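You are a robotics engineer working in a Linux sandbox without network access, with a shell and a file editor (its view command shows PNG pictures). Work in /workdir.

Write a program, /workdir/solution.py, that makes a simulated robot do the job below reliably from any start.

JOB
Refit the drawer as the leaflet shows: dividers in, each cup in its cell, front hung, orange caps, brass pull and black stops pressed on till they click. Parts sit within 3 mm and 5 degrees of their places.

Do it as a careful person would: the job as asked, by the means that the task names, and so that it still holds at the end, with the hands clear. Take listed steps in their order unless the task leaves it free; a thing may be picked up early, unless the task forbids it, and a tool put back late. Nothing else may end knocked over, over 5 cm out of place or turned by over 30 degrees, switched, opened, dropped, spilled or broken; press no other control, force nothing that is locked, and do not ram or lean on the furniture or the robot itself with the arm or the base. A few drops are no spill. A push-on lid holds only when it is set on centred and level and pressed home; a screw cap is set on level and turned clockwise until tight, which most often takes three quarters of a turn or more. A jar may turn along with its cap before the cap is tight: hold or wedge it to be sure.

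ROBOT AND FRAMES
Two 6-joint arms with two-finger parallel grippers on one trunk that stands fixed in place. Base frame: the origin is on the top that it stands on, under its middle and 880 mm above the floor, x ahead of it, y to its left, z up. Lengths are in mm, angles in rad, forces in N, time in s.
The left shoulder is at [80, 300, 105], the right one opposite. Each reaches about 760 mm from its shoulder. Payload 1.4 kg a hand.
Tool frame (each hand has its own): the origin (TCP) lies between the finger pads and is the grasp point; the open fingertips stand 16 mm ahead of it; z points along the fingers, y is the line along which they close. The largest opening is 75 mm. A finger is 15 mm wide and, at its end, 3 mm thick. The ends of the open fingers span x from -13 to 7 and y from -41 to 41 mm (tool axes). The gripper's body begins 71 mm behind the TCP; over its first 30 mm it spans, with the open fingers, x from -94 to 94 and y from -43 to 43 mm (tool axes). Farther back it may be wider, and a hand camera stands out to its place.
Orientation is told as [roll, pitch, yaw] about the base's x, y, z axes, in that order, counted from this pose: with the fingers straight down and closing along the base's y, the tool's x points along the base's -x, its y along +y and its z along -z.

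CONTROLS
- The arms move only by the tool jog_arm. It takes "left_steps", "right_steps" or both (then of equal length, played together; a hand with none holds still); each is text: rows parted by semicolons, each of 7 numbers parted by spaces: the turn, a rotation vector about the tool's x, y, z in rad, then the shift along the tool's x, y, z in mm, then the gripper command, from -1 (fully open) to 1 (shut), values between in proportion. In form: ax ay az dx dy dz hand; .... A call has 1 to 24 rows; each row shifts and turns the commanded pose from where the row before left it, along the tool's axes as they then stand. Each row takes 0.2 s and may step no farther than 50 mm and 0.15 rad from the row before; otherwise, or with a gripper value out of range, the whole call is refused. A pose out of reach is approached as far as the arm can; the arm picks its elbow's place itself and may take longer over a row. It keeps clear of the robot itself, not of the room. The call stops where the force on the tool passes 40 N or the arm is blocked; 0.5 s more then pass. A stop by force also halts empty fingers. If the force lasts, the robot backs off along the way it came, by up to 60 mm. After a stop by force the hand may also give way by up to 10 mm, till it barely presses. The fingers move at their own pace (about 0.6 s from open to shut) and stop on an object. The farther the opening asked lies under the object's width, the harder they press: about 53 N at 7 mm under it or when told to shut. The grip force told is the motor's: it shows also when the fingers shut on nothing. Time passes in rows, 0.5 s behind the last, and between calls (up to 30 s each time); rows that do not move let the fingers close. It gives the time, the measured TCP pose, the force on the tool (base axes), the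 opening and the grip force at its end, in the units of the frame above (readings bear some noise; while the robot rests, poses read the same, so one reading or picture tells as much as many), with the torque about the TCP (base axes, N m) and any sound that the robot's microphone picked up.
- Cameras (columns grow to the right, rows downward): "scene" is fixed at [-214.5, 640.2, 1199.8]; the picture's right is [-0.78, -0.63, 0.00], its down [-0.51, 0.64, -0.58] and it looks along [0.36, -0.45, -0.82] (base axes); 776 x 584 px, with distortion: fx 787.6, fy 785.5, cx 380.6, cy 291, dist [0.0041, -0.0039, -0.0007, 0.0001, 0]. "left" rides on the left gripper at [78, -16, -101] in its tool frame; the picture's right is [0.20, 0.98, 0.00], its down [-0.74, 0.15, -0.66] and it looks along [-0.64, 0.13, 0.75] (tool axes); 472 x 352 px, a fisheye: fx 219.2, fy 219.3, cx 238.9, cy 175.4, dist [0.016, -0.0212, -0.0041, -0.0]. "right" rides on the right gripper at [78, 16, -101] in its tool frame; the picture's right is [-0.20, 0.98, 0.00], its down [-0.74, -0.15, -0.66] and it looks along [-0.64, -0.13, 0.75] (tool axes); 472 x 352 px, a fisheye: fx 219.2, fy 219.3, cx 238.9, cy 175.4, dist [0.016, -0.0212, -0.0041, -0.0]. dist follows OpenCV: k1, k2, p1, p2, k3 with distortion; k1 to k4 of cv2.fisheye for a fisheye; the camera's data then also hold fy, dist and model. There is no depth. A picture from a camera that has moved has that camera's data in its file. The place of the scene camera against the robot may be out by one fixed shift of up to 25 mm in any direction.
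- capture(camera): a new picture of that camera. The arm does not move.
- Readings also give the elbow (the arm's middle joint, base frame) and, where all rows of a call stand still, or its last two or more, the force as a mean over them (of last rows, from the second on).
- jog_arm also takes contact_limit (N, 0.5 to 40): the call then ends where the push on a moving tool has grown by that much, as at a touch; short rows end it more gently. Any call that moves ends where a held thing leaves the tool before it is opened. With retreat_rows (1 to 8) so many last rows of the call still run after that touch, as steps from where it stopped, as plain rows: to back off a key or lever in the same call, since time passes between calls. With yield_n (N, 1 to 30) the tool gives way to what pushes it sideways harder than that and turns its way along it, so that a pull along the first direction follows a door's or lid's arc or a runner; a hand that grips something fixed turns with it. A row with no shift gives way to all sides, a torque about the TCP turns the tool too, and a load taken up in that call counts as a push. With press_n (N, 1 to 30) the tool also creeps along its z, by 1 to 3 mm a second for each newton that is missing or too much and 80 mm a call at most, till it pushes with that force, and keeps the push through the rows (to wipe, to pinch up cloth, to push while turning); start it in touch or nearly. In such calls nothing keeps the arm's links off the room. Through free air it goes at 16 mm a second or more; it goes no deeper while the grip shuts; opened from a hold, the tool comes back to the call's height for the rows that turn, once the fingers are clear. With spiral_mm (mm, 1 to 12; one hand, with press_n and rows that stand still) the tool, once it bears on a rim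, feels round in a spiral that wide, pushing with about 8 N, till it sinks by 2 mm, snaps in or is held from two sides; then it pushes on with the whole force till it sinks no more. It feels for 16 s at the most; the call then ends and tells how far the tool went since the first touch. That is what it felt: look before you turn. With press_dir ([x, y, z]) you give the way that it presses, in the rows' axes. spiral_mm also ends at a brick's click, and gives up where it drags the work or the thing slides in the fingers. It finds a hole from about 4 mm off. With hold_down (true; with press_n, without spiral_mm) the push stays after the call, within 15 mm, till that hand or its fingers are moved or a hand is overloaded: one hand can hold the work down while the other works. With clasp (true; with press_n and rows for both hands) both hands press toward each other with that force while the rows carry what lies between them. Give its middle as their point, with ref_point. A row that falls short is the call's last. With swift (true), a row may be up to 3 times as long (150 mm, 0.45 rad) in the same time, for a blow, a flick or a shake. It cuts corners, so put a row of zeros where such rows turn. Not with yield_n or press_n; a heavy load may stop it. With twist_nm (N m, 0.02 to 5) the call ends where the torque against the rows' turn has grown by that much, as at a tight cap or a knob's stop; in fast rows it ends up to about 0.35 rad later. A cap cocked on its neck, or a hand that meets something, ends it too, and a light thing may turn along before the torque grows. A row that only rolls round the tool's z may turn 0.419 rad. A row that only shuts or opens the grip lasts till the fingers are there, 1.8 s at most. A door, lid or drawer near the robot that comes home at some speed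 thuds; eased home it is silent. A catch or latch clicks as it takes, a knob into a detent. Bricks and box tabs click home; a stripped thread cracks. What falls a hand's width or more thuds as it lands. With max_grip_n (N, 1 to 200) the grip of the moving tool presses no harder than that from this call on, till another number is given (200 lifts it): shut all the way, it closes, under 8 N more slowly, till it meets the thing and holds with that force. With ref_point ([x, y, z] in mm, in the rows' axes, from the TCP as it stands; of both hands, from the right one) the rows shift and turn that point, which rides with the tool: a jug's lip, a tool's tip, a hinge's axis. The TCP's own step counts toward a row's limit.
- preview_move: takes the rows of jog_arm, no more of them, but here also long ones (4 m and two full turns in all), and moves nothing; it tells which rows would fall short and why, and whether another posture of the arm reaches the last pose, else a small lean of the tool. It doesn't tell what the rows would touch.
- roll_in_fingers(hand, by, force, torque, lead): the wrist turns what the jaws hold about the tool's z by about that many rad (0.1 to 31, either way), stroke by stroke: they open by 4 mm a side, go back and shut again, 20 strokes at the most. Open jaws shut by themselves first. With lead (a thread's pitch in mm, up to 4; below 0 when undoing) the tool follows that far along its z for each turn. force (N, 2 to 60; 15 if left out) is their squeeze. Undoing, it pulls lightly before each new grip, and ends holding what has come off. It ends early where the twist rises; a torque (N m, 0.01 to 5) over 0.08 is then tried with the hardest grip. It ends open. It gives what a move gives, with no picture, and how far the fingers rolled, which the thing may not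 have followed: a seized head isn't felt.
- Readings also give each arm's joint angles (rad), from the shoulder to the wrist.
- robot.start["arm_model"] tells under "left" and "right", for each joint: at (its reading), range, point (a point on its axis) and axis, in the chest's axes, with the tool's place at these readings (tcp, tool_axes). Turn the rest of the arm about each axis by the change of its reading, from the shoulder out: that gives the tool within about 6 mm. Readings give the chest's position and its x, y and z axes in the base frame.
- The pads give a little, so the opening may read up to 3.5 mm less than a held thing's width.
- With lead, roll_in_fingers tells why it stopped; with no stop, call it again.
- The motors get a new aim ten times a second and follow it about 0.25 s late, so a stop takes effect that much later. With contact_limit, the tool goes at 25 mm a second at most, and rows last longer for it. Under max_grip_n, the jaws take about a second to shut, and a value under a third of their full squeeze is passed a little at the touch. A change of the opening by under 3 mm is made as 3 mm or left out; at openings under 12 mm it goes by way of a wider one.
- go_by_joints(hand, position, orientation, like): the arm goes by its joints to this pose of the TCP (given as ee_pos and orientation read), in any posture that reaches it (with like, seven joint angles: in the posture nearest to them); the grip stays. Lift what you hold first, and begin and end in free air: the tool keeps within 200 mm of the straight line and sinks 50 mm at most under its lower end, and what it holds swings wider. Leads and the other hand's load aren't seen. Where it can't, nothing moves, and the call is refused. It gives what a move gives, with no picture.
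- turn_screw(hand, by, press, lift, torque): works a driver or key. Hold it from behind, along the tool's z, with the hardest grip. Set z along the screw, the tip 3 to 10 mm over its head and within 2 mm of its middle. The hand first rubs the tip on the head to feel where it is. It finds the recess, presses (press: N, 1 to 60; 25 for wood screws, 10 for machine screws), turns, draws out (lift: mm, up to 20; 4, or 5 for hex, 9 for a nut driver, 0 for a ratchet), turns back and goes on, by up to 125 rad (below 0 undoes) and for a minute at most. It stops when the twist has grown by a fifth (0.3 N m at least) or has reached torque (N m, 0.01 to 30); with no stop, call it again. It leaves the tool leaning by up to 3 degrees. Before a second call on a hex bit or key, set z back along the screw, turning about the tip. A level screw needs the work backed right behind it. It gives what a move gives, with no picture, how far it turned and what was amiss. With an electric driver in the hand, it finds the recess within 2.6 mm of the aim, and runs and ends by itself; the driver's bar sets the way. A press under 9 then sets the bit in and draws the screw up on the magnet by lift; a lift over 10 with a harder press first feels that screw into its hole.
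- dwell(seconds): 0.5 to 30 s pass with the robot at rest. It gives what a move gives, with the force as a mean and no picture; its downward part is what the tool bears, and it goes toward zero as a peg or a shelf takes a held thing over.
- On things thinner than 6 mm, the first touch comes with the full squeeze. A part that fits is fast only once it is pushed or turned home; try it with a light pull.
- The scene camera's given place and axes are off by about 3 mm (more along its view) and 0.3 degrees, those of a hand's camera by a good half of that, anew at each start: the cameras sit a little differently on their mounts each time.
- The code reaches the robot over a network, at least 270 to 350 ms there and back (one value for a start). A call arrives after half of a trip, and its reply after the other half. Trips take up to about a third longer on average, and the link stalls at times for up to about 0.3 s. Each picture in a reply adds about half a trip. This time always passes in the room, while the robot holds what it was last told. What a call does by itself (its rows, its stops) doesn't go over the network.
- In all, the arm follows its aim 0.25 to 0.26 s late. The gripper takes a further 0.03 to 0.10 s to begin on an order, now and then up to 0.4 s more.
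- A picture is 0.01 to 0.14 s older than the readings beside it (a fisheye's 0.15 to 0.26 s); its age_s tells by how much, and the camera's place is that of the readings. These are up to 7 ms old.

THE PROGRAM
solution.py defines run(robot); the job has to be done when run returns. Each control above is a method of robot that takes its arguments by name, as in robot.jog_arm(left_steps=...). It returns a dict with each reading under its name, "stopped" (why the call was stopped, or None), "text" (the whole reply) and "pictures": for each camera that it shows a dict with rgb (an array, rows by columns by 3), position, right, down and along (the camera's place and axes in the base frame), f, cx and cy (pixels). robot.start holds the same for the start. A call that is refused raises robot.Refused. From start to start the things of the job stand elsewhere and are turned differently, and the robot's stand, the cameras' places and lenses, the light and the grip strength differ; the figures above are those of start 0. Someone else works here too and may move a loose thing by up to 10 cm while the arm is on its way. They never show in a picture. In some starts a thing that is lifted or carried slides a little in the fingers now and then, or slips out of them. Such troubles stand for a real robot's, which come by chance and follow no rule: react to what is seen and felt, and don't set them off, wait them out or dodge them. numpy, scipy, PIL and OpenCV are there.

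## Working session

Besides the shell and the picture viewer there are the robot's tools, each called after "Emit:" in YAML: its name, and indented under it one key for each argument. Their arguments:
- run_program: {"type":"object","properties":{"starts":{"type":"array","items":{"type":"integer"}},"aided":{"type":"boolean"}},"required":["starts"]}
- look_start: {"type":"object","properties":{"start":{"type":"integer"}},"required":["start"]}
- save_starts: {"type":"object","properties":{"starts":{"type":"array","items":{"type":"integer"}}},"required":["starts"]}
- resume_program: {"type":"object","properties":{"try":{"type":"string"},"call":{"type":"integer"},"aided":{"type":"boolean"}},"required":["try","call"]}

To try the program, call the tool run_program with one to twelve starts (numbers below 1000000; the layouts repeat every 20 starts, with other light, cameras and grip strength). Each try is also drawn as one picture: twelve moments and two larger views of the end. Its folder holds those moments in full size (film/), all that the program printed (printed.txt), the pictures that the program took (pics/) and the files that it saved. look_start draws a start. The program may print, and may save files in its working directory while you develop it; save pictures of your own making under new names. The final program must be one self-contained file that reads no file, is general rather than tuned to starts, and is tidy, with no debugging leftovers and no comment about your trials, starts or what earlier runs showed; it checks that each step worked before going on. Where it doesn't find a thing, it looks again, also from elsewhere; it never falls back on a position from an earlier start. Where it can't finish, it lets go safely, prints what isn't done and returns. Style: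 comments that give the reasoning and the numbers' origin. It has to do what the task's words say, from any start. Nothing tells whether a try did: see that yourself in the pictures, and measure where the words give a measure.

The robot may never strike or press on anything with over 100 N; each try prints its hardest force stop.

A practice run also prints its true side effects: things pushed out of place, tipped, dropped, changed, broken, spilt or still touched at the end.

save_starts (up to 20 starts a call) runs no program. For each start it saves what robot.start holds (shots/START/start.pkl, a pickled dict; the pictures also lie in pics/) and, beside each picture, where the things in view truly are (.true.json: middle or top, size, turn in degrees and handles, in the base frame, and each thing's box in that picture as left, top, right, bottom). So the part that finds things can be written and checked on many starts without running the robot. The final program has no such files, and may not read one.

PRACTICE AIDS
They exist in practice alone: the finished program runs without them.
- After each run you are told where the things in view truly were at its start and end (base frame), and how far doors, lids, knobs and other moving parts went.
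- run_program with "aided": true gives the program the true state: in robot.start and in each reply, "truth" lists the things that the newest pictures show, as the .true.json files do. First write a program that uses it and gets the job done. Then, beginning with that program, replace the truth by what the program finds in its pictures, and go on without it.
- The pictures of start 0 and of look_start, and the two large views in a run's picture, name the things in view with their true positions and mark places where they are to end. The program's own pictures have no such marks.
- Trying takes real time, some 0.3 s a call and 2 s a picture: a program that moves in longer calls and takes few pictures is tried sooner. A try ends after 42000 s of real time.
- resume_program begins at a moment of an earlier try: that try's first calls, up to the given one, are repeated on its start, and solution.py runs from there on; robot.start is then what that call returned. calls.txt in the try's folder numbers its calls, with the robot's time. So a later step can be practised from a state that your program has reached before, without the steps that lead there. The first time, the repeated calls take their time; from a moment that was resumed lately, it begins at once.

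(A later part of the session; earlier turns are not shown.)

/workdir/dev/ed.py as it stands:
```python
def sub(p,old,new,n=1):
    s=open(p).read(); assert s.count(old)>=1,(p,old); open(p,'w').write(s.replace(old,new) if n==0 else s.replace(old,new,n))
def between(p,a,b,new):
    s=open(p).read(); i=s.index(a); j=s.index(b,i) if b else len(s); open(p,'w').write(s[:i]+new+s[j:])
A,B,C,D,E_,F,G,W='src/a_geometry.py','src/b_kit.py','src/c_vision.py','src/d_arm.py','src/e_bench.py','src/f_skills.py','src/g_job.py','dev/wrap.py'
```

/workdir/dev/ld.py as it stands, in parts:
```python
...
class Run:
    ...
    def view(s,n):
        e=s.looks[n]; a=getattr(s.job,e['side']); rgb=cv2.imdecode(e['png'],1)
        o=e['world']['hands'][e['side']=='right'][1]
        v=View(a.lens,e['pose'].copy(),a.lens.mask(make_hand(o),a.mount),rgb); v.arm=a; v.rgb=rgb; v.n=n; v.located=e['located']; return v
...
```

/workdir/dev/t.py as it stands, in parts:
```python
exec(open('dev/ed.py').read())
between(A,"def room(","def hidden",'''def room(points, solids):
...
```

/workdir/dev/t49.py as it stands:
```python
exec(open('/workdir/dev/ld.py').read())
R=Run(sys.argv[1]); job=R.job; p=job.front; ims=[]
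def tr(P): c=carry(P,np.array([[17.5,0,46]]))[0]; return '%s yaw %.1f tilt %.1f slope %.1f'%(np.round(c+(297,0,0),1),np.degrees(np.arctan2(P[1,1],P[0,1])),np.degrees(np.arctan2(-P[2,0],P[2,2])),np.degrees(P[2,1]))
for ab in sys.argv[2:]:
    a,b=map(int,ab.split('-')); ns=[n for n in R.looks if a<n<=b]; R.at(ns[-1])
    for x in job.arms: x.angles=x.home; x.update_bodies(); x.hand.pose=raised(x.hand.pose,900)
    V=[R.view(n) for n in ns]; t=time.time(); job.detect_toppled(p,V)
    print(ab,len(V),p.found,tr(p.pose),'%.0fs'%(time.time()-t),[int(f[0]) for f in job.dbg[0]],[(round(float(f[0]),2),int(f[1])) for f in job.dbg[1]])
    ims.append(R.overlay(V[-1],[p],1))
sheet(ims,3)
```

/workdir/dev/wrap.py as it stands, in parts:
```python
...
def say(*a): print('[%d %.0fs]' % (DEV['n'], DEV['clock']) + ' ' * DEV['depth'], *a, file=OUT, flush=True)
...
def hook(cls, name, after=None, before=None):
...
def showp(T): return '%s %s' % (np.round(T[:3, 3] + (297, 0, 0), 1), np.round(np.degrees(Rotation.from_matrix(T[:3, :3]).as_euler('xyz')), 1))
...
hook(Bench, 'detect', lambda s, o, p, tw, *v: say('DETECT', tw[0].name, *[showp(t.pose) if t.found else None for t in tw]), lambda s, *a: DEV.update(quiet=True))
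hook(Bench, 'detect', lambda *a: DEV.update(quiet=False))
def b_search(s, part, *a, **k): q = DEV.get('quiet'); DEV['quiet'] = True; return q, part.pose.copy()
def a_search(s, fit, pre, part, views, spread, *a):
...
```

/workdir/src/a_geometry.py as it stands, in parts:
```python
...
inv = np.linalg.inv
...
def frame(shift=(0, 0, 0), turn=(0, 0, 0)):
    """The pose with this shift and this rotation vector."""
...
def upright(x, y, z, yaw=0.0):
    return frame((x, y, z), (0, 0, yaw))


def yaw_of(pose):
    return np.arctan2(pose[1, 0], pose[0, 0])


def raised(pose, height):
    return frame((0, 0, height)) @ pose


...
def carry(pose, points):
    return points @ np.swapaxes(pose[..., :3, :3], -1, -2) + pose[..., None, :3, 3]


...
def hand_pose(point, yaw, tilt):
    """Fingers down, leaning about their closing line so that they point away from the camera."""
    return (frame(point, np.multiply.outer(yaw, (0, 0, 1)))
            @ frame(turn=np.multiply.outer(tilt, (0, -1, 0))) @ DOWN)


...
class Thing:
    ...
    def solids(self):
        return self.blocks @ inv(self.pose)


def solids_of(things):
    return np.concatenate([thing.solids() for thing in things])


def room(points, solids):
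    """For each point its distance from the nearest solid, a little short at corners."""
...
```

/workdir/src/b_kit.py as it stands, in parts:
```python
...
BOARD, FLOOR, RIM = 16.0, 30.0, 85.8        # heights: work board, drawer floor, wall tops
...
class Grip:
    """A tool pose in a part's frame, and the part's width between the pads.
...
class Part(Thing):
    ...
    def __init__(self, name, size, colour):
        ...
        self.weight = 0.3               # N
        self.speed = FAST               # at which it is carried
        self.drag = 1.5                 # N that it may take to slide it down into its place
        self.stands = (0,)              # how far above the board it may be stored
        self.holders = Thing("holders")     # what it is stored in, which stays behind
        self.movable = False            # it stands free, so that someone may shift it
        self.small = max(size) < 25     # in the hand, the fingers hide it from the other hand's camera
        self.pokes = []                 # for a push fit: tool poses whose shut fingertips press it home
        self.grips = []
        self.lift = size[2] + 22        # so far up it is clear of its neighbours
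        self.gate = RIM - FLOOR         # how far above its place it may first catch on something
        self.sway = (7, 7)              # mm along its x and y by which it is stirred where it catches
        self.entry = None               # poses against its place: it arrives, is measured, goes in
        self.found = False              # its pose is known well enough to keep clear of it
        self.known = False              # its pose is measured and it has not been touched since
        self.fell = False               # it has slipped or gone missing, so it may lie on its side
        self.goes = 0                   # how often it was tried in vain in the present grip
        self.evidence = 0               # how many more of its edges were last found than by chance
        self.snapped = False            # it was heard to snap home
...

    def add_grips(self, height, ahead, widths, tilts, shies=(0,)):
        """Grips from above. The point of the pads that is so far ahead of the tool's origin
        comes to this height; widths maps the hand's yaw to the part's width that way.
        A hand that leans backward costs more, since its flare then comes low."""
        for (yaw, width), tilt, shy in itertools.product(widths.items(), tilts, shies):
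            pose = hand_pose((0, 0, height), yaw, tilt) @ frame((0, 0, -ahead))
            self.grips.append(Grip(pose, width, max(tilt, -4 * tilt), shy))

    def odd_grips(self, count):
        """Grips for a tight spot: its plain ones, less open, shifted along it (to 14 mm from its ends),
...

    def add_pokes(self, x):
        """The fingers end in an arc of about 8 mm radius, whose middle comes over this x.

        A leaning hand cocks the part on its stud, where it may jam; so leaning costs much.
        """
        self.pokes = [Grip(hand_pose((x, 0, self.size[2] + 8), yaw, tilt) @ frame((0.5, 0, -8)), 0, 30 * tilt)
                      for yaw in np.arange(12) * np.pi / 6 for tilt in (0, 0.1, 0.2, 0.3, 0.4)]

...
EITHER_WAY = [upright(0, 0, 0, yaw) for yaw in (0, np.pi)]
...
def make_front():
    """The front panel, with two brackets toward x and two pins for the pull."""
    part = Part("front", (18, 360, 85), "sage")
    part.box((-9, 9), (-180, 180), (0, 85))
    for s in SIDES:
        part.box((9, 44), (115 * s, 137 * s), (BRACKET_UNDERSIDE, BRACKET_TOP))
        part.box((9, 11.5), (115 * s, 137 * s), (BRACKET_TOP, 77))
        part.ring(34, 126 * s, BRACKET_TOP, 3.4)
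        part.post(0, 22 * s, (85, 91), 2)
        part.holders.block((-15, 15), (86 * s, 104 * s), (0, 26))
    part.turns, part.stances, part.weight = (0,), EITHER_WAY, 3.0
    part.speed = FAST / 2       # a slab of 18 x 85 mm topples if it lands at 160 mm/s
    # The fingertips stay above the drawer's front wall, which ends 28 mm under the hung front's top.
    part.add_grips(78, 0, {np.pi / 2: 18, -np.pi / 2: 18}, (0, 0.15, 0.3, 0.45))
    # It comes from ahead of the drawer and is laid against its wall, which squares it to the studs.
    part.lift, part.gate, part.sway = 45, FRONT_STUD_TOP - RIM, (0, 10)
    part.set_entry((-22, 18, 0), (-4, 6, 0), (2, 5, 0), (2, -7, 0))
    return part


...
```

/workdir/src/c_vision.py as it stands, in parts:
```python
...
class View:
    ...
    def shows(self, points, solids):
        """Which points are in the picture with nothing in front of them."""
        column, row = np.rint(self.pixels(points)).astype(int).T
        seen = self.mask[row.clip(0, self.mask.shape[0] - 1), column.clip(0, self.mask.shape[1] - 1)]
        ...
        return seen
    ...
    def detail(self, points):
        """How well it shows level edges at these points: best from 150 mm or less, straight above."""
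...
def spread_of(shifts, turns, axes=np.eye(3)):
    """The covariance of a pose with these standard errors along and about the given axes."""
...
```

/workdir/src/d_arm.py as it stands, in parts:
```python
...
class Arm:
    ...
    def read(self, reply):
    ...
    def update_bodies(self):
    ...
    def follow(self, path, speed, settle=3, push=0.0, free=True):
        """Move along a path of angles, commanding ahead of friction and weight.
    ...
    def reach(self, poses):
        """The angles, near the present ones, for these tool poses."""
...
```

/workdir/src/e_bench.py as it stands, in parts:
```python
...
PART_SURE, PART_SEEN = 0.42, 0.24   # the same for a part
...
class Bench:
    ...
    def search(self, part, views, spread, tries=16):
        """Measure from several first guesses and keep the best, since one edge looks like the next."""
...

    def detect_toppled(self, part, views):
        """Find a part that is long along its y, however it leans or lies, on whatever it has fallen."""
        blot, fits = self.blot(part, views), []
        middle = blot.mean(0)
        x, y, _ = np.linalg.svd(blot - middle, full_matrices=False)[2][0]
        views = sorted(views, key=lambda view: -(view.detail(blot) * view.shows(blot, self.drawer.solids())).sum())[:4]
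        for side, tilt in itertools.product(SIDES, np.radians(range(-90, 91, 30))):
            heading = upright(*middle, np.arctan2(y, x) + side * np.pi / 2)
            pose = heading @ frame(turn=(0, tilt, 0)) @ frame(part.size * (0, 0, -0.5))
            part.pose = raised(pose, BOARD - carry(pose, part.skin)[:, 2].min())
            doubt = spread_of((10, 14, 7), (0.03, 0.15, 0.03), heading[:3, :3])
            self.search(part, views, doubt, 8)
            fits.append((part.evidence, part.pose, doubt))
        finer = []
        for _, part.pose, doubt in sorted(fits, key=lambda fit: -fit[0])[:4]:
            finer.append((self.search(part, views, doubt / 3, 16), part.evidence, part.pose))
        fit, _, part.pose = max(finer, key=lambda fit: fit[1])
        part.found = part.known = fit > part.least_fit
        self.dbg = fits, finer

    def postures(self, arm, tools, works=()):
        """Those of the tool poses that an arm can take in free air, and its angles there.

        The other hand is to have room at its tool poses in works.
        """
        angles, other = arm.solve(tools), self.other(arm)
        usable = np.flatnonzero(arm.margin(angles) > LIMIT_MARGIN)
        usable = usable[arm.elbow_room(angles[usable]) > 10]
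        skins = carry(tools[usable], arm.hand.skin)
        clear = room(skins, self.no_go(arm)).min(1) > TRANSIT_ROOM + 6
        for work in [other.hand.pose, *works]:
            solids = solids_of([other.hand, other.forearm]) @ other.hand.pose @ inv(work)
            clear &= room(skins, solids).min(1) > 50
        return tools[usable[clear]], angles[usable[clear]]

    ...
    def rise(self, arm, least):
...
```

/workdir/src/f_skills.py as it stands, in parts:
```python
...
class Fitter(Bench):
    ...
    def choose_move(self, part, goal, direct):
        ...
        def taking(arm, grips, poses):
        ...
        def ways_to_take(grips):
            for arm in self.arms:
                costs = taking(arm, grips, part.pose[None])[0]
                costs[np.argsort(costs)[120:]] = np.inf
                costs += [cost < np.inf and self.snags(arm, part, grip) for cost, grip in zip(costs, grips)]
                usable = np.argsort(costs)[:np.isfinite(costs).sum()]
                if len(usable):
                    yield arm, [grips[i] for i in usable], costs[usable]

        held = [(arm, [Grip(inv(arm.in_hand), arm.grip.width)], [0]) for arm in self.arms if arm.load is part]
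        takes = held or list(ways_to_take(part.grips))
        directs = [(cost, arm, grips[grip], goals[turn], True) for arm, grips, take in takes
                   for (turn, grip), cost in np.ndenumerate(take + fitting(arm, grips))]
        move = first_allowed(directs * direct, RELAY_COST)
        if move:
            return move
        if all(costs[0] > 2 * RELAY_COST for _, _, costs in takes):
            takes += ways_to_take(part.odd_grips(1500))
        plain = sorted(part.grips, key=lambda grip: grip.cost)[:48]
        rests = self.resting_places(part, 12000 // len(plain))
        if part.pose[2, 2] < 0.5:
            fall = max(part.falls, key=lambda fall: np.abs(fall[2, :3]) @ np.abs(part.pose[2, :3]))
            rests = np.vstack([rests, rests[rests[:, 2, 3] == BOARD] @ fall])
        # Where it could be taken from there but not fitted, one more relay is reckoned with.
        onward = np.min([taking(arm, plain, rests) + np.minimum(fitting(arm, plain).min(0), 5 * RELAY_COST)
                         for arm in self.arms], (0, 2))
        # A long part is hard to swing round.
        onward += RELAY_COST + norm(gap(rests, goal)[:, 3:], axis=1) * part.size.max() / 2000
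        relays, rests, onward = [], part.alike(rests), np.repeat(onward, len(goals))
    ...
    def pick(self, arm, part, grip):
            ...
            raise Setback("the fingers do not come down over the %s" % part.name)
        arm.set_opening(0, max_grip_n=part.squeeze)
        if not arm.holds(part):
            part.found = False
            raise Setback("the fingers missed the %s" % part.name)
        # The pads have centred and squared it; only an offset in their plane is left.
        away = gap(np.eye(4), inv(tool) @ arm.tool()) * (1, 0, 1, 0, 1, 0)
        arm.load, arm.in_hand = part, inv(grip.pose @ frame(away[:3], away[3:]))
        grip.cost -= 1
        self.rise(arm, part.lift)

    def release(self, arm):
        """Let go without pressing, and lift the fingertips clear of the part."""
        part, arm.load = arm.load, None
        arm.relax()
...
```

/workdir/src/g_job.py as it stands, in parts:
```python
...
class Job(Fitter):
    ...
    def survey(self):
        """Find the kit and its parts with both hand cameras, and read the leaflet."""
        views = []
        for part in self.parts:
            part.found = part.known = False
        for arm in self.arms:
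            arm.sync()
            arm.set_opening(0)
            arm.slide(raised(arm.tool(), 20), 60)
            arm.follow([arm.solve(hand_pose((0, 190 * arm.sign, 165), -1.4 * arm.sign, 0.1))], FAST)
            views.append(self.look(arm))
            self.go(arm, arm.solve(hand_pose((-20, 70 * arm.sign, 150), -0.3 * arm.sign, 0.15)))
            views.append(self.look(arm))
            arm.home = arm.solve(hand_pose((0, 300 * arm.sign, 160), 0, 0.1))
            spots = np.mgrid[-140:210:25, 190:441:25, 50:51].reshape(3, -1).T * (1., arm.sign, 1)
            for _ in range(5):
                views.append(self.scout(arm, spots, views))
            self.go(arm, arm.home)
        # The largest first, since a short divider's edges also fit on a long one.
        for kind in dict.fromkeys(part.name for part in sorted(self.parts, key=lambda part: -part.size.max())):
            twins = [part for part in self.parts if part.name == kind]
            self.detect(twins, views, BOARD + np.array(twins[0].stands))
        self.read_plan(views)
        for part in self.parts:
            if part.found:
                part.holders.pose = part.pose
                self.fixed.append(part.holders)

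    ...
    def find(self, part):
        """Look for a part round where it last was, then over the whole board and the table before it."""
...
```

```bash
cd /workdir && cat > /tmp/e1.py <<'EOF'
exec(open('dev/ed.py').read())
between(E_,'''    def detect_toppled(self, part, views):''','''    def postures(self, arm, tools, works=()):''','''    def detect_toppled(self, part, views):
        """Find a slab that is long along its y, however it leans or lies and whatever it rests on."""
        blot, centre, fits = self.blot(part, views), frame(part.size * (0, 0, 0.5)), []
        x, y, _ = np.linalg.svd(blot - blot.mean(0), full_matrices=False)[2][0]
        heading = upright(*blot.mean(0), np.arctan2(-x, y))
        doubt = spread_of((10, 14, 7), (0.03, 0.15, 0.03), heading[:3, :3])
        views = sorted(views, key=lambda view: view.detail(blot) @ view.shows(blot, self.drawer.solids()))[-4:]
        for way, tilt in itertools.product(EITHER_WAY, np.radians(range(-90, 91, 30))):
            pose = heading @ way @ frame(turn=(0, tilt, 0)) @ inv(centre)
            part.pose = raised(pose, BOARD - carry(pose, part.skin)[:, 2].min())
            self.search(part, views, doubt, 8)
            fits.append((part.evidence, part.pose))
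        # Its outline fits four ways round, of which some would put its brackets into the ground.
        finds = [(-np.inf, 0, part.pose)]
        for _, pose in sorted(fits, key=lambda fit: fit[0])[-3:]:
            for part.pose in pose @ centre @ frame(turn=np.pi * np.eye(4, 3)) @ inv(centre):
                fit = self.search(part, views, doubt / 4, 6)
                if room(carry(part.pose, part.skin), solids_of([self.board, self.drawer])).min() > -4:
                    finds.append((part.evidence, fit, part.pose))
        _, fit, part.pose = max(finds, key=lambda find: find[0])
        part.found = part.known = fit > PART_SURE
        self.dbg = fits, finds

''')
sub(A,"    return np.arctan2(pose[1, 0], pose[0, 0])","    return np.arctan2(-pose[0, 1], pose[1, 1])")
sub(B,'''        self.grips = []
''','''        self.grips = []
        self.pin_grips = []             # for a slab that has toppled and is to be swung upright
''')
sub(B,'''    def add_grips(self, height, ahead, widths, tilts, shies=(0,)):''','''    def swing(self):
        """The poses through which it comes upright about its foot, if it is a toppled slab."""
        tilt = np.arctan2(-self.pose[2, 0], self.pose[2, 2]) * bool(self.pin_grips)
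        return self.pose @ frame(turn=np.linspace((0, 0, 0), (0, -tilt, 0), int(abs(tilt) / 0.15) + 1))

    def add_grips(self, height, ahead, widths, tilts, shies=(0,)):''')
sub(B,'''    def add_pokes(self, x):
        """The fingers end in an arc of about 8 mm radius, whose middle comes over this x.

        A leaning hand cocks the part on its stud, where it may jam; so leaning costs much.
        """
        self.pokes = [Grip(hand_pose((x, 0, self.size[2] + 8), yaw, tilt) @ frame((0.5, 0, -8)), 0, 30 * tilt)
''','''    def on_top(self, x, yaw, tilt):
        """The fingers end in an arc of about 8 mm radius; this tool pose sets it on the top at x."""
        return hand_pose((x, 0, self.size[2] + 8), yaw, tilt) @ frame((0.5, 0, -8))

    def add_pokes(self, x):
        """A leaning hand cocks the part on its stud, where it may jam; so leaning costs much."""
        self.pokes = [Grip(self.on_top(x, yaw, tilt), 0, 30 * tilt)
''')
sub(B,'''    # It comes from ahead of the drawer and is laid''','''    # Lying, it is wider than the fingers open, but they can pinch its two pins.
    part.pin_grips = [Grip(part.on_top(0, yaw, tilt), 48, 2 * (tilt - 0.4) ** 2)
                      for yaw in (0, np.pi) for tilt in np.arange(-0.75, 1.4, 0.15)]
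    # It comes from ahead of the drawer and is laid''')
sub(F,"costs = taking(arm, grips, part.pose[None])[0]","costs = taking(arm, grips, part.swing()).max(0)")
sub(F,"takes += ways_to_take(part.odd_grips(1500))","takes += ways_to_take(part.odd_grips(1500) + part.pin_grips)")
sub(F,"        if part.pose[2, 2] < 0.5:","        if part.pose[2, 2] < 0.5 and part.falls:")
sub(F,'''        grip.cost -= 1
        self.rise(arm, part.lift)
''','''        grip.cost -= 1
        arm.update_bodies()
        if len(part.swing()) > 1:
            arm.follow(arm.reach(part.swing()[1:] @ inv(arm.in_hand)), 30, free=False)
        self.rise(arm, part.lift)
''')
sub(G,'''            if part.found:
                return
        part.fell = True''','''            if part.pin_grips and not part.found:
                self.detect_toppled(part, views)
            if part.found:
                return
        part.fell = True''')
sub(W,"hook(Bench, 'detect', lambda *a: DEV.update(quiet=False))","""hook(Bench, 'detect', lambda *a: DEV.update(quiet=False))
hook(Bench, 'detect_toppled', lambda s, o, p, t, *v: (DEV.update(quiet=False), say('DETECT toppled', t.found, showp(t.pose))), lambda s, *a: DEV.update(quiet=True))""")
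sub('dev/t49.py',"[(round(float(f[0]),2),int(f[1])) for f in job.dbg[1]]","[(round(float(f[1]),2),int(f[0])) for f in job.dbg[1][1:]]")
EOF
python3 /tmp/e1.py; python3 dev/t49.py 040_start144 547-558 547-589 590-601 716-757 & python3 dev/t49.py 040_start134 28-50 ; python3 dev/t49.py 026_start85 1-3000 2>&1 | tail -1; wait
```

```text
28-50 7 True [ 339.2 -391.8   63.4] yaw 179.9 tilt -2.4 slope -0.1 75s [14, -11, 50, 70, 35, 0, -13, -2, -8, 27, 102, 45, 1, 8] [(0.28, 50), (0.33, 58), (0.49, 93), (0.42, 73), (0.42, 71), (0.49, 98)]
1-3000 187 False [ 338.2 -393.4   62.3] yaw 179.6 tilt -1.0 slope -0.5 98s [-10, -33, -12, 24, 10, 7, -17, -22, -48, 7, 39, 9, -5, -5] [(0.26, 13), (0.18, 8), (0.26, 22), (0.4, 51)]
547-558 3 True [ 321.7 -369.4   39.7] yaw 149.2 tilt 66.9 slope 1.5 70s [19, 42, 1, 3, 4, 23, 61, 21, 12, -14, 9, 20, 60, 36] [(0.35, 46), (0.57, 60), (0.3, 42), (0.34, 46), (0.3, 42), (0.57, 60), (0.57, 60), (0.3, 42), (0.34, 46)]
547-589 11 True [ 321.6 -369.3   39.2] yaw 149.3 tilt 67.1 slope 1.3 87s [23, 51, -2, -4, -1, 25, 41, 20, 18, -23, -22, 14, 75, 31] [(0.57, 76), (0.23, 24), (0.28, 30), (0.38, 62), (0.57, 75), (0.31, 51), (0.38, 62), (0.31, 51), (0.57, 75)]
590-601 3 True [ 322.  -369.6   39.1] yaw 149.2 tilt 67.0 slope 1.3 38s [12, 49, 5, -2, 2, 28, 55, 18, 7, -7, -3, 9, 70, 26] [(0.36, 57), (0.61, 70), (0.32, 50), (0.61, 70), (0.32, 50), (0.36, 56), (0.36, 57), (0.31, 50), (0.61, 70)]
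716-757 11 True [ 321.4 -369.3   39.4] yaw 149.2 tilt 66.8 slope 1.3 34s [46, 46, -7, -11, -3, 29, 57, 32, 9, -23, -18, 15, 71, 56] [(0.29, 48), (0.27, 43), (0.3, 50), (0.33, 52), (0.38, 60), (0.29, 45), (0.56, 71)]
```

```bash
cd /workdir; ls; wc -l src/*.py; awk 'length>116 {print FILENAME": "FNR}' src/*.py; grep -n "dbg" src/*.py; cat mk.py; cat dev/x_sync.py
```

```text
dev
layouts.txt
mk.py
pics
runs
shots
solution.py
src
src_bak1
src_bak10
src_bak11
src_bak12
src_bak2
src_bak3
src_bak4
src_bak5
src_bak6
src_bak7
src_bak8
src_bak9
start0
v
   196 src/a_geometry.py
   339 src/b_kit.py
   215 src/c_vision.py
   396 src/d_arm.py
   409 src/e_bench.py
   463 src/f_skills.py
   134 src/g_job.py
  2152 total
src/e_bench.py:245:        self.dbg = fits, finds
# mk.py final | mk.py dev STEPS [resume_run step] [-v] [-xFILE]
import sys,glob,pickle,zlib,base64
a=[x for x in sys.argv[1:] if not x.startswith('-')]
src=''.join(open(f).read() for f in sorted(glob.glob('src/*.py')))
if a[0]=='dev':
    res=''
    if len(a)>2:
        st=pickle.load(open(glob.glob('runs/%s*/log.pkl'%a[2])[0],'rb'))['states'][int(a[3])]; print('resume at call',pickle.loads(st)['n']); res=base64.b64encode(zlib.compress(st)).decode()
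    src+=open('dev/wrap.py').read()+'\nSTEPS=%s\nVERBOSE=%s\nRESUME=%r\n'%(a[1],'-v' in sys.argv,res)
    for x in sys.argv:
        if x.startswith('-x'): src+=open(x[2:]).read()
compile(src,'s','exec'); open('solution.py','w').write(src)

_ls = load_state
def load_state(job, st):
    _ls(job, st)
    for a in job.arms:
        a.command, a.synced, a.asked_opening = a.motors, False, a.opening
        a.sync()
_si = Spy.__init__
def _init(s, robot):
    _si(s, robot)
    s.start = dict(robot.start); s.start['pictures'] = dict(s.start.get('pictures') or {})
    for c in ('left', 'right'):
        if c not in s.start['pictures']: s.start['pictures'][c] = robot.capture(camera=c)['pictures'][c]
    print(sorted(s.start)[:3], 'arm_model' in s.start)
Spy.__init__ = _init
_steps = Job.steps
def _st(job):
    g = _steps(job)
    for i in range(17):
        keep = [p.placed for p in job.parts]
        if i < min(STEPS):
            for p in job.parts: p.placed = False
        s = next(g)
        for p, k in zip(job.parts, keep): p.placed = k
        yield s
Job.steps = _st
```

```bash
cd /workdir; cat src/e_bench.py
```

```text
# ---------------------------------------------------------------- looking and planning

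LIMIT_MARGIN = 0.07     # rad kept from the joints' limits, for the commands that run ahead
TRANSIT_ROOM = 14       # mm kept from everything on fast moves
GOOD_VIEW, FAIR_VIEW = 0.33, 0.26   # shares of the edges found; a wrong pose gets up to about 0.2
PART_SURE, PART_SEEN = 0.42, 0.24   # the same for a part


def resting_doubt(part, shift, lengthwise=0.5):
    """A part that stands on something can hardly tilt or change its height. Only a long one's
    short ends tell its place along its length, so the doubt that way has its own factor.
    A round one's turn is left as it is."""
    shifts = shift * np.where(part.size[:2] > 100, lengthwise, 1)
    turn = shift / part.size.max() if len(part.turns) <= 2 else 0.001
    return spread_of((*shifts, 0.4), (0.004, 0.004, turn), upright(0, 0, 0, yaw_of(part.pose))[:3, :3])


def exposure(paths, poses):
    """The length of paths on which a part is carried, each step weighted by the harm if it fell:
    from high up, off the board, or into or close to the drawer, where a hand has little room."""
    places = poses[..., :3, 3]
    steps = np.maximum(norm(np.diff(places, axis=-2), axis=-1), np.abs(np.diff(paths, axis=-2)).max(-1) * 250)
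    x, y, z = np.moveaxis(places[..., 1:, :], -1, 0)
    inside = np.max([np.minimum(x + 122, 175 - np.abs(y)), np.minimum(x - 124, 200 - np.abs(y)),
                     np.abs(y) - 430, x - 210], 0)
    return (steps * (np.clip(1 + inside / 30, 0, 1) + z / 300)).sum(-1)


class Bench:
    """What is known of the kit and both arms, and how to look and move among it."""

    def __init__(self, robot, parts):
        self.arms = self.left, self.right = Arm(robot, "left"), Arm(robot, "right")
        self.drawer, self.board, self.leaflet = make_drawer(), make_board(), make_leaflet()
        self.fixed = [self.drawer, self.board, self.leaflet]
        self.parts = parts

    def other(self, arm):
        return self.right if arm is self.left else self.left

    def present(self):
        """The things whose places are known."""
        return self.fixed + [part for part in self.parts if part.found]

    def obstacles(self, arm, but=()):
        """The solids around an arm, not counting its own hand."""
        things = self.present() + self.other(arm).bodies()
        return solids_of([thing for thing in things if thing not in but])

    def screens(self, arm, part):
        """What may hide a part's edges from an arm's camera, the part itself included."""
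        return np.concatenate([self.obstacles(arm, but=[part]), part.solids()])

    def no_go(self, arm):
        """The obstacles, and the 100 mm round each part that someone may have shifted."""
        solids = [self.obstacles(arm, but=[arm.load])]
        for part in self.parts:
            if part.found and part.movable and not part.placed and part is not arm.load:
                zone, (x, y, z) = Thing("zone"), part.pose[:3, 3]
                zone.block((x - 130, x + 130), (y - 130, y + 130), (0, z + part.size[2]), spacing=300)
                solids.append(zone.solids())
        return np.concatenate(solids)

    # -- pictures

    def look(self, arm):
        """Take a picture, and correct the arm's model by where the known things are in it."""
        rgb = arm.snap()
        spread = arm.camera_spread()
        view = View(arm.lens, arm.camera(), arm.mask, rgb)
        fit, pose, information = self.locate(arm, view, spread)
        if fit < GOOD_VIEW:
            # Try from other poses that the doubt allows; this is how the kit is first found.
            start, tries = view.pose, 60 if spread[0, 0] > 10 ** 2 else 6
            for step in RNG.multivariate_normal(np.zeros(6), spread, tries):
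                view.pose = motion(step, start[:3, 3]) @ start
                fit, pose, information = max((fit, pose, information),
                                             self.locate(arm, view, spread), key=lambda f: f[0])
                if fit >= GOOD_VIEW:
                    break
        view.located = fit >= FAIR_VIEW
        if view.located:
            arm.learn(pose, information)
        view.pose, view.arm = pose if view.located else arm.camera(), arm
        return view

    def locate(self, arm, view, spread):
        """The camera's pose that fits the picture best, searched near the view's present one."""
        landmarks = self.fixed + [part for part in self.parts if part.known]
        solids, pose = self.obstacles(arm), view.pose
        # One search reaches about 8 mm and 0.04 rad; after a long step, search again.
        scale = np.minimum(1, np.array([8, 8, 8, 0.04, 0.04, 0.04]) / np.sqrt(np.diag(spread)))
        spread = spread * np.outer(scale, scale)
        for _ in range(1 if scale.min() == 1 else 2):
            sights = [(view, view.visible_edges(landmarks, solids))]
            step, information, matched, total = register(sights, view.pose[:3, 3], spread)
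            view.pose = inv(motion(step, view.pose[:3, 3])) @ view.pose
        view.pose, pose = pose, view.pose
        return matched.sum() / (total.sum() + 10), pose, information     # a few edges fit anywhere

    def measure(self, part, views, spread):
        """Fit a part's pose to the views; spread is the doubt about it. Gives how well it fits."""
        sights = [(view, view.visible_edges([part], self.screens(view.arm, part))) for view in views]
        edges = np.concatenate([np.zeros((0, 2, 3))] + [edges for _, edges in sights])
        step, _, matched, total = register(sights, part.pose[:3, 3], spread)
        self.put(part, motion(step, part.pose[:3, 3]) @ part.pose)
        # Of the edges that aren't there, less than a quarter seem to be found.
        filled = self.filled(part, views)
        part.evidence = matched.sum() * filled - total.sum() / 4
        # Long edges fit a wrong part, place or way round too; ends, notches and brackets don't.
        across = np.abs(unit(edges[:, 1] - edges[:, 0]) @ part.pose[:3, part.size.argmax()]) < 0.9
        shares = matched.sum() / (total.sum() + 0.5), matched[across].sum() / (total[across].sum() + 1)
        return np.mean(shares) * filled

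    def filled(self, part, views):
        """The share of a coloured part's outline that shows its hue rather than the wood's.
        Among dividers and other cups, a cup's plain edges alone fit in wrong poses too."""
        own = [True]
        for view in views if len(part.dyed) else ():
            colours = view.colours(carry(part.pose, part.dyed), self.obstacles(view.arm, but=[part]))
            misses = norm((colours[:, None] - [part.colour * LIT, COLOURS["birch"]])[..., :2], axis=2)
            own += list(misses[:, 0] < misses[:, 1])
        return np.mean(own)

    def put(self, part, pose):
        part.pose = pose
        for arm in self.arms:
            if arm.load is part:
                arm.in_hand = inv(arm.hand.pose) @ pose

    def search(self, part, views, spread, tries=16):
        """Measure from several first guesses and keep the best, since one edge looks like the next."""
        start, fits = part.pose, []
        sizes, axes = np.linalg.eigh(spread[:3, :3])
        sideways = np.pad((1.5 * np.sqrt(sizes) * axes).T[1:], ((0, 0), (0, 3)))
        for step in [np.zeros(6), *sideways, *-sideways, *RNG.multivariate_normal(np.zeros(6), spread, tries)]:
            part.pose = motion(step, start[:3, 3]) @ start
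            self.measure(part, views, spread / 4)
            fit = self.measure(part, views, spread / 16)
            away = gap(start, part.pose)
            fits.append((fit - away @ inv(spread) @ away / 300, fit, part.pose, part.evidence))
        _, fit, pose, part.evidence = max(fits, key=lambda one: one[0])
        self.put(part, pose)
        return fit

    def vacant(self, part):
        """Whether a part may be where it is thought: on something, and in nothing else that is known."""
        others = [thing for thing in self.present() if thing is not part]
        foot = carry(part.pose, part.foot + part.size * (0, 0, 0.5))
        foot[:, 2] = carry(part.pose, part.skin)[:, 2].min()
        if room(foot, solids_of(others)).max() > max(part.stands) + 2:
            return False
        others = [thing for thing in others if thing is not part.holders]
        edges = carry(raised(part.pose, 4), np.linspace(part.lines[:, 0], part.lines[:, 1], 5))
        skins = np.vstack([carry(thing.pose, thing.skin) for thing in others])
        return (room(carry(part.pose, part.patches), solids_of(others)).min() > 3
                and room(edges, solids_of(others)).min() > -2.5 and room(skins, part.solids()).min() > -6)

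    def either_way(self, part, pose, views, tries):
        """Fit a standing part near pose. Which way round it stands is told by the evidence,
        not by the share of edges found: the wrong way round, those that don't fit may be hidden."""
        ways = []
        for stance in part.stances + part.falls * part.fell:
            part.pose = pose @ stance
            if not self.vacant(part):
                continue
            if tries:
                fit = self.search(part, views, resting_doubt(part, 4, 3), tries)
            else:
                self.measure(part, views, resting_doubt(part, 4, 3))
                fit = self.measure(part, views, resting_doubt(part, 1, 3))
            ways.append((part.evidence, fit, part.pose))
        _, fit, part.pose = max(ways, key=lambda way: way[0], default=(0, 0, pose))
        return fit

    def hunches(self, part, views, ground, count):
        """Where such a part may stand at this height: by the outline of its top, its colour, then
        all its edges. Gives for each place its merit, the edges' fit, the pose and the views of it."""
        top = part.lines[(part.lines[..., 2] > part.lines[..., 2].max() - 1.5).all(1)]
        yaws = np.arange(0, np.pi, 3 * CELL / part.size.max()) if len(part.turns) <= 2 else [0]
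        places = matches(edge_map(views, ground + top[..., 2].mean()), top, yaws, count)
        solids, last, hunches = solids_of(self.present()), part.pose, []
        colours = np.array([part.colour] + [part.colour * LIT] * part.fell)
        # What has slipped out of the fingers is likeliest right under its last place.
        for x, y, yaw, score in places + [(*last[:2, 3], yaw_of(last), places[0][3])]:
            pose = upright(x, y, ground, yaw)
            patches = carry(pose, part.patches)
            near = [view for view in views if view.detail(patches).mean() > 0.15]
            strangeness = norm((colour_at(patches, near, solids) - colours) / COLOUR_SCATTER, axis=1).min()
            fit = strangeness < 3.5 and self.either_way(part, pose, near, 0)
            if fit:
                hunches.append((fit + score / 2 - strangeness / 50, fit, pose, near))
        part.pose = last
        return hunches

    def detect(self, twins, views, grounds):
        """Find parts of one kind that stand at one of these heights, the plainest first."""
        count = 20 + 8 * len(twins)
        hunches = [hunch for ground in grounds for hunch in self.hunches(twins[0], views, ground, count)]
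        for part in twins:
            solids, finds = solids_of(self.present()), [(-np.inf, part.pose)]
            hunches = [hunch for hunch in hunches if room(carry(hunch[2], part.patches), solids).min() > 3]
            for merit, rough, pose, near in sorted(hunches, key=lambda hunch: -hunch[0])[:5]:
                fit = self.either_way(part, pose, near, 6)
                if fit > part.least_fit and self.vacant(part):
                    finds.append((merit - rough + fit, part.pose))
            part.pose = max(finds, key=lambda find: find[0])[1]
            part.found = part.known = len(finds) > 1

    def blot(self, part, views):
        """The largest patch that has a part's colour in most views, as points some 30 mm over the board."""
        grid = np.mgrid[-280:300:6, -560:560:6, 45:46] * 1.0
        points = grid.reshape(3, -1).T
        votes = np.full(len(points), -0.1)
        for view in views:
            solids = self.obstacles(view.arm, but=[part])
            shown = view.shows(points, solids)
            alike = norm((view.colours(points[shown], solids) - part.colour) / COLOUR_SCATTER, axis=1) < 2
            votes[shown] += view.detail(points[shown]) * (alike - 0.55)
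        patches = label(votes.reshape(grid.shape[1:]) > 0)[0].ravel()
        return points[patches == np.bincount(patches)[1:].argmax() + 1]

    def detect_toppled(self, part, views):
        """Find a slab that is long along its y, however it leans or lies and whatever it rests on."""
        blot, centre, fits = self.blot(part, views), frame(part.size * (0, 0, 0.5)), []
        x, y, _ = np.linalg.svd(blot - blot.mean(0), full_matrices=False)[2][0]
        heading = upright(*blot.mean(0), np.arctan2(-x, y))
        doubt = spread_of((10, 14, 7), (0.03, 0.15, 0.03), heading[:3, :3])
        views = sorted(views, key=lambda view: view.detail(blot) @ view.shows(blot, self.drawer.solids()))[-4:]
        for way, tilt in itertools.product(EITHER_WAY, np.radians(range(-90, 91, 30))):
            pose = heading @ way @ frame(turn=(0, tilt, 0)) @ inv(centre)
            part.pose = raised(pose, BOARD - carry(pose, part.skin)[:, 2].min())
            self.search(part, views, doubt, 8)
            fits.append((part.evidence, part.pose))
        # Its outline fits four ways round, of which some would put its brackets into the ground.
        finds = [(-np.inf, 0, part.pose)]
        for _, pose in sorted(fits, key=lambda fit: fit[0])[-3:]:
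            for part.pose in pose @ centre @ frame(turn=np.pi * np.eye(4, 3)) @ inv(centre):
                fit = self.search(part, views, doubt / 4, 6)
                if room(carry(part.pose, part.skin), solids_of([self.board, self.drawer])).min() > -4:
                    finds.append((part.evidence, fit, part.pose))
        _, fit, part.pose = max(finds, key=lambda find: find[0])
        part.found = part.known = fit > PART_SURE
        self.dbg = fits, finds

    def postures(self, arm, tools, works=()):
        """Those of the tool poses that an arm can take in free air, and its angles there.

        The other hand is to have room at its tool poses in works.
        """
        angles, other = arm.solve(tools), self.other(arm)
        usable = np.flatnonzero(arm.margin(angles) > LIMIT_MARGIN)
        usable = usable[arm.elbow_room(angles[usable]) > 10]
        skins = carry(tools[usable], arm.hand.skin)
        clear = room(skins, self.no_go(arm)).min(1) > TRANSIT_ROOM + 6
        for work in [other.hand.pose, *works]:
            solids = solids_of([other.hand, other.forearm]) @ other.hand.pose @ inv(work)
            clear &= room(skins, solids).min(1) > 50
        return tools[usable[clear]], angles[usable[clear]]

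    def look_from(self, arm, choices, works=()):
        """Look from the first of these postures that there is a way to."""
        other = self.other(arm)
        for angles in choices[:12]:
            path = self.route(arm, angles)
            if path is not None and len(works):
                # The other hand is to have 15 mm to spare, for its commands run ahead of it.
                nearer = frame(15 * unit(arm.tool(angles)[:3, 3] - works[0, :3, 3]))
                work = other.solve(nearer @ works, other.angles)
                if not arm.can_follow(path, other, work[other.margin(work) > 0]):
                    continue
            if path is not None:
                self.travel(arm, path)
                return self.look(arm)
        raise Setback("the %s arm finds no place to look from" % arm.side)

    def view_of(self, arm, part, spread, views=(), works=()):
        """Look at a part from where that adds most to the views of it."""
        count, centre = 3000, carry(part.pose, part.size[None] * (0, 0, 0.5))[0]
        for farthest in (320, 320, 350, 400):
            tools = hand_pose((0, 0, 0), RNG.uniform(-np.pi, np.pi, count), RNG.uniform(-0.3, 0.7, count))
            # The part is to appear beside or below the fingers.
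            spots = unit(RNG.uniform((-1.1, -0.7, 1), (1.1, 0.4, 1), (count, 3)))
            spots *= RNG.uniform(130, farthest, (count, 1))
            tools[:, :3, 3] = centre - carry(tools @ arm.seat(), spots[:, None])[:, 0]
            # Each arm stays on its own side, so that they never cross.
            tools, angles = self.postures(arm, tools[(tools[:, 1, 3] - centre[1]) * arm.sign > -60], works)
            if len(tools) >= 15:
                break
            count *= 2
        solids = {one: self.screens(one, part) for one in self.arms}

        def told(view, owner):
            slopes, _, weight = view.slopes(view.visible_edges([part], solids[owner]), part.pose[:3, 3])
            return slopes.T @ (slopes * weight[:, None])

        known, costs = inv(spread) + sum(told(view, view.arm) for view in views), []
        for tool, way in zip(tools, norm(angles - arm.angles, axis=1)):
            doubt = np.diag(inv(known + told(View(arm.lens, tool @ arm.seat(), arm.mask), arm)))
            error = np.sqrt(doubt[:3].sum() + doubt[3:].sum() * (part.size.max() / 3) ** 2)
            costs.append(error * (1 + 0.15 * way))
        return self.look_from(arm, angles[np.argsort(costs)], works)

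    def scout(self, arm, spots, views):
        """Look down on the spots that the views have shown least, from above all parts."""
        count = 2500
        points = RNG.uniform((-190, -30, 145), (200, 420, 190), (count, 3)) * (1, arm.sign, 1)
        tools, angles = self.postures(arm, hand_pose(points, RNG.uniform(-np.pi, np.pi, count),
                                                     RNG.uniform(-0.3, 0.4, count)))
        solids, rim = solids_of(self.fixed), self.drawer.lines.mean(1)[::4]
        shown = np.reshape([view.detail(spots) * view.shows(spots, solids) for view in views], (-1, len(spots)))
        eyes, gains = np.reshape([view.pose[:3, 3] for view in views], (-1, 3)), []
        for tool, way in zip(tools, norm(angles - arm.angles, axis=1)):
            view = View(arm.lens, tool @ arm.seat(), arm.mask)
            # A second picture from nearly the same place tells little.
            seen = (0.4 + 4 * np.exp(-norm(eyes - view.pose[:3, 3], axis=1) / 50)) @ shown
            gain = np.sqrt(seen + view.detail(spots) * view.shows(spots, solids)) - np.sqrt(seen)
            # Without the drawer in it, a picture cannot be located.
            gains.append(gain.sum() * min(view.shows(rim, solids).sum() / 30, 1) ** 2 / (1 + 0.1 * way))
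        return self.look_from(arm, angles[np.argsort(gains)[::-1]])

    # -- routes

    def route(self, arm, goal):
        """A path of angles to goal that keeps hand and load clear, or None.

        It is the straight one, bent by two sine waves per joint, which a random search adapts.
        A load is carried low, and round the drawer rather than over it.
        """
        skin, solids, start = arm.skin(), self.no_go(arm), arm.angles
        span = norm(goal - start)
        # It is checked about every 15 mm of the fastest point's way, so that no corner is cut.
        sweep = carry(arm.tool(np.linspace(start, goal, 8)), skin)
        way = norm(np.diff(sweep, axis=0), axis=2).max(1).sum()
        shares = np.linspace(0, 1, int(way / 15) + 10)[:, None]
        waves = np.sin(np.pi * shares * (1, 2))
        direct = start + shares * (goal - start)
        low = np.minimum(arm.limits[0] + LIMIT_MARGIN, np.minimum(start, goal))
        high = np.maximum(arm.limits[1] - LIMIT_MARGIN, np.maximum(start, goal))

        def spare(tools, paths, points):
            return np.stack([room(carry(tools, points), solids).min(-1) - TRANSIT_ROOM,
                             arm.elbow_room(paths) / 2], -1)

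        # Where an end is tight, the path may be as tight near that end.
        ends = np.minimum(spare(arm.tool(direct[[0, -1]]), direct[[0, -1]], skin) - 1, 0)
        fade = np.clip(1 - shares * span / 0.5, 0, 1)
        allowed = np.minimum(ends[0] * fade, ends[1] * fade[::-1])
        bends, scatter = np.zeros((1, 2, 6)), np.array([0.25, 0.2, 0.2, 0.25, 0.2, 0.45])
        # With a load, a safe way is first sought in quick rounds, each with an eighth of the points.
        quick = 24 if arm.load else 0
        for number, shrink in enumerate(np.geomspace(1, 0.15, quick + 9)):
            paths = np.clip(direct + waves @ bends, low, high)
            tools = arm.tool(paths)
            short = np.maximum(allowed - spare(tools, paths, skin[number % 8::8] if number < quick else skin), 0)
            costs = short.mean((1, 2)) + 0.2 * norm(bends, axis=(1, 2))
            if arm.load:
                costs += short.max((1, 2)) / 4 + exposure(paths, tools @ arm.in_hand) / 200
            order = np.argsort(costs)
            if number >= quick and short[order[0]].max() < 1:
                break
            best = bends[order[:4]]
            noise = RNG.normal(size=(32, 2, 6)) * shrink * scatter * [[1], [0.5]]
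            bends = np.concatenate([best, best[RNG.integers(len(best), size=32)] + noise])
        path, short = paths[order[0], 1:], short[order[0]]
        return path if short[:, 0].max() < TRANSIT_ROOM / 3 and arm.can_follow(path) else None

    def travel(self, arm, path):
        if path is None:
            raise Setback("the %s arm finds no clear way" % arm.side)
        if not arm.synced:
            arm.sync()
        arm.follow(path, arm.load.speed if arm.load else FAST, settle=1)

    def go(self, arm, angles):
        if norm(angles - arm.angles) > 0.03:
            self.travel(arm, self.route(arm, angles))

    def headroom(self, arm, tool, least):
        """How far above a tool pose fast moves may begin or end, as far as the arm reaches."""
        heights = least + np.arange(0, 130, 10)
        tools = frame(np.outer(heights, (0, 0, 1))) @ tool
        usable = np.logical_and.accumulate(arm.margin(arm.solve(tools)) > LIMIT_MARGIN)
        clear = room(carry(tools, arm.skin()), self.obstacles(arm, but=[arm.load])).min(1)
        return heights[np.argmax(usable * np.clip(clear, 0, TRANSIT_ROOM))]

    def descend(self, arm, tool):
        """Go to a tool pose; where it is tight there, from straight above."""
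        height = self.headroom(arm, tool, 0)
        self.go(arm, arm.solve(raised(tool, height)))
        if height:
            arm.slide(tool, 50, settle=1)

    def rise(self, arm, least):
        arm.lift(self.headroom(arm, arm.tool(), least))

    def send_home(self, arm):
        """Bring a hand home, if it is empty and there is a way."""
        if not arm.load and norm(arm.home - arm.angles) > 0.1:
            path = self.route(arm, arm.home)
            if path is not None:
                self.travel(arm, path)

    def make_way(self):
        """Bring the empty hands home. One may be able to leave only after the other."""
        for arm in self.arms * 2:
            self.send_home(arm)
```

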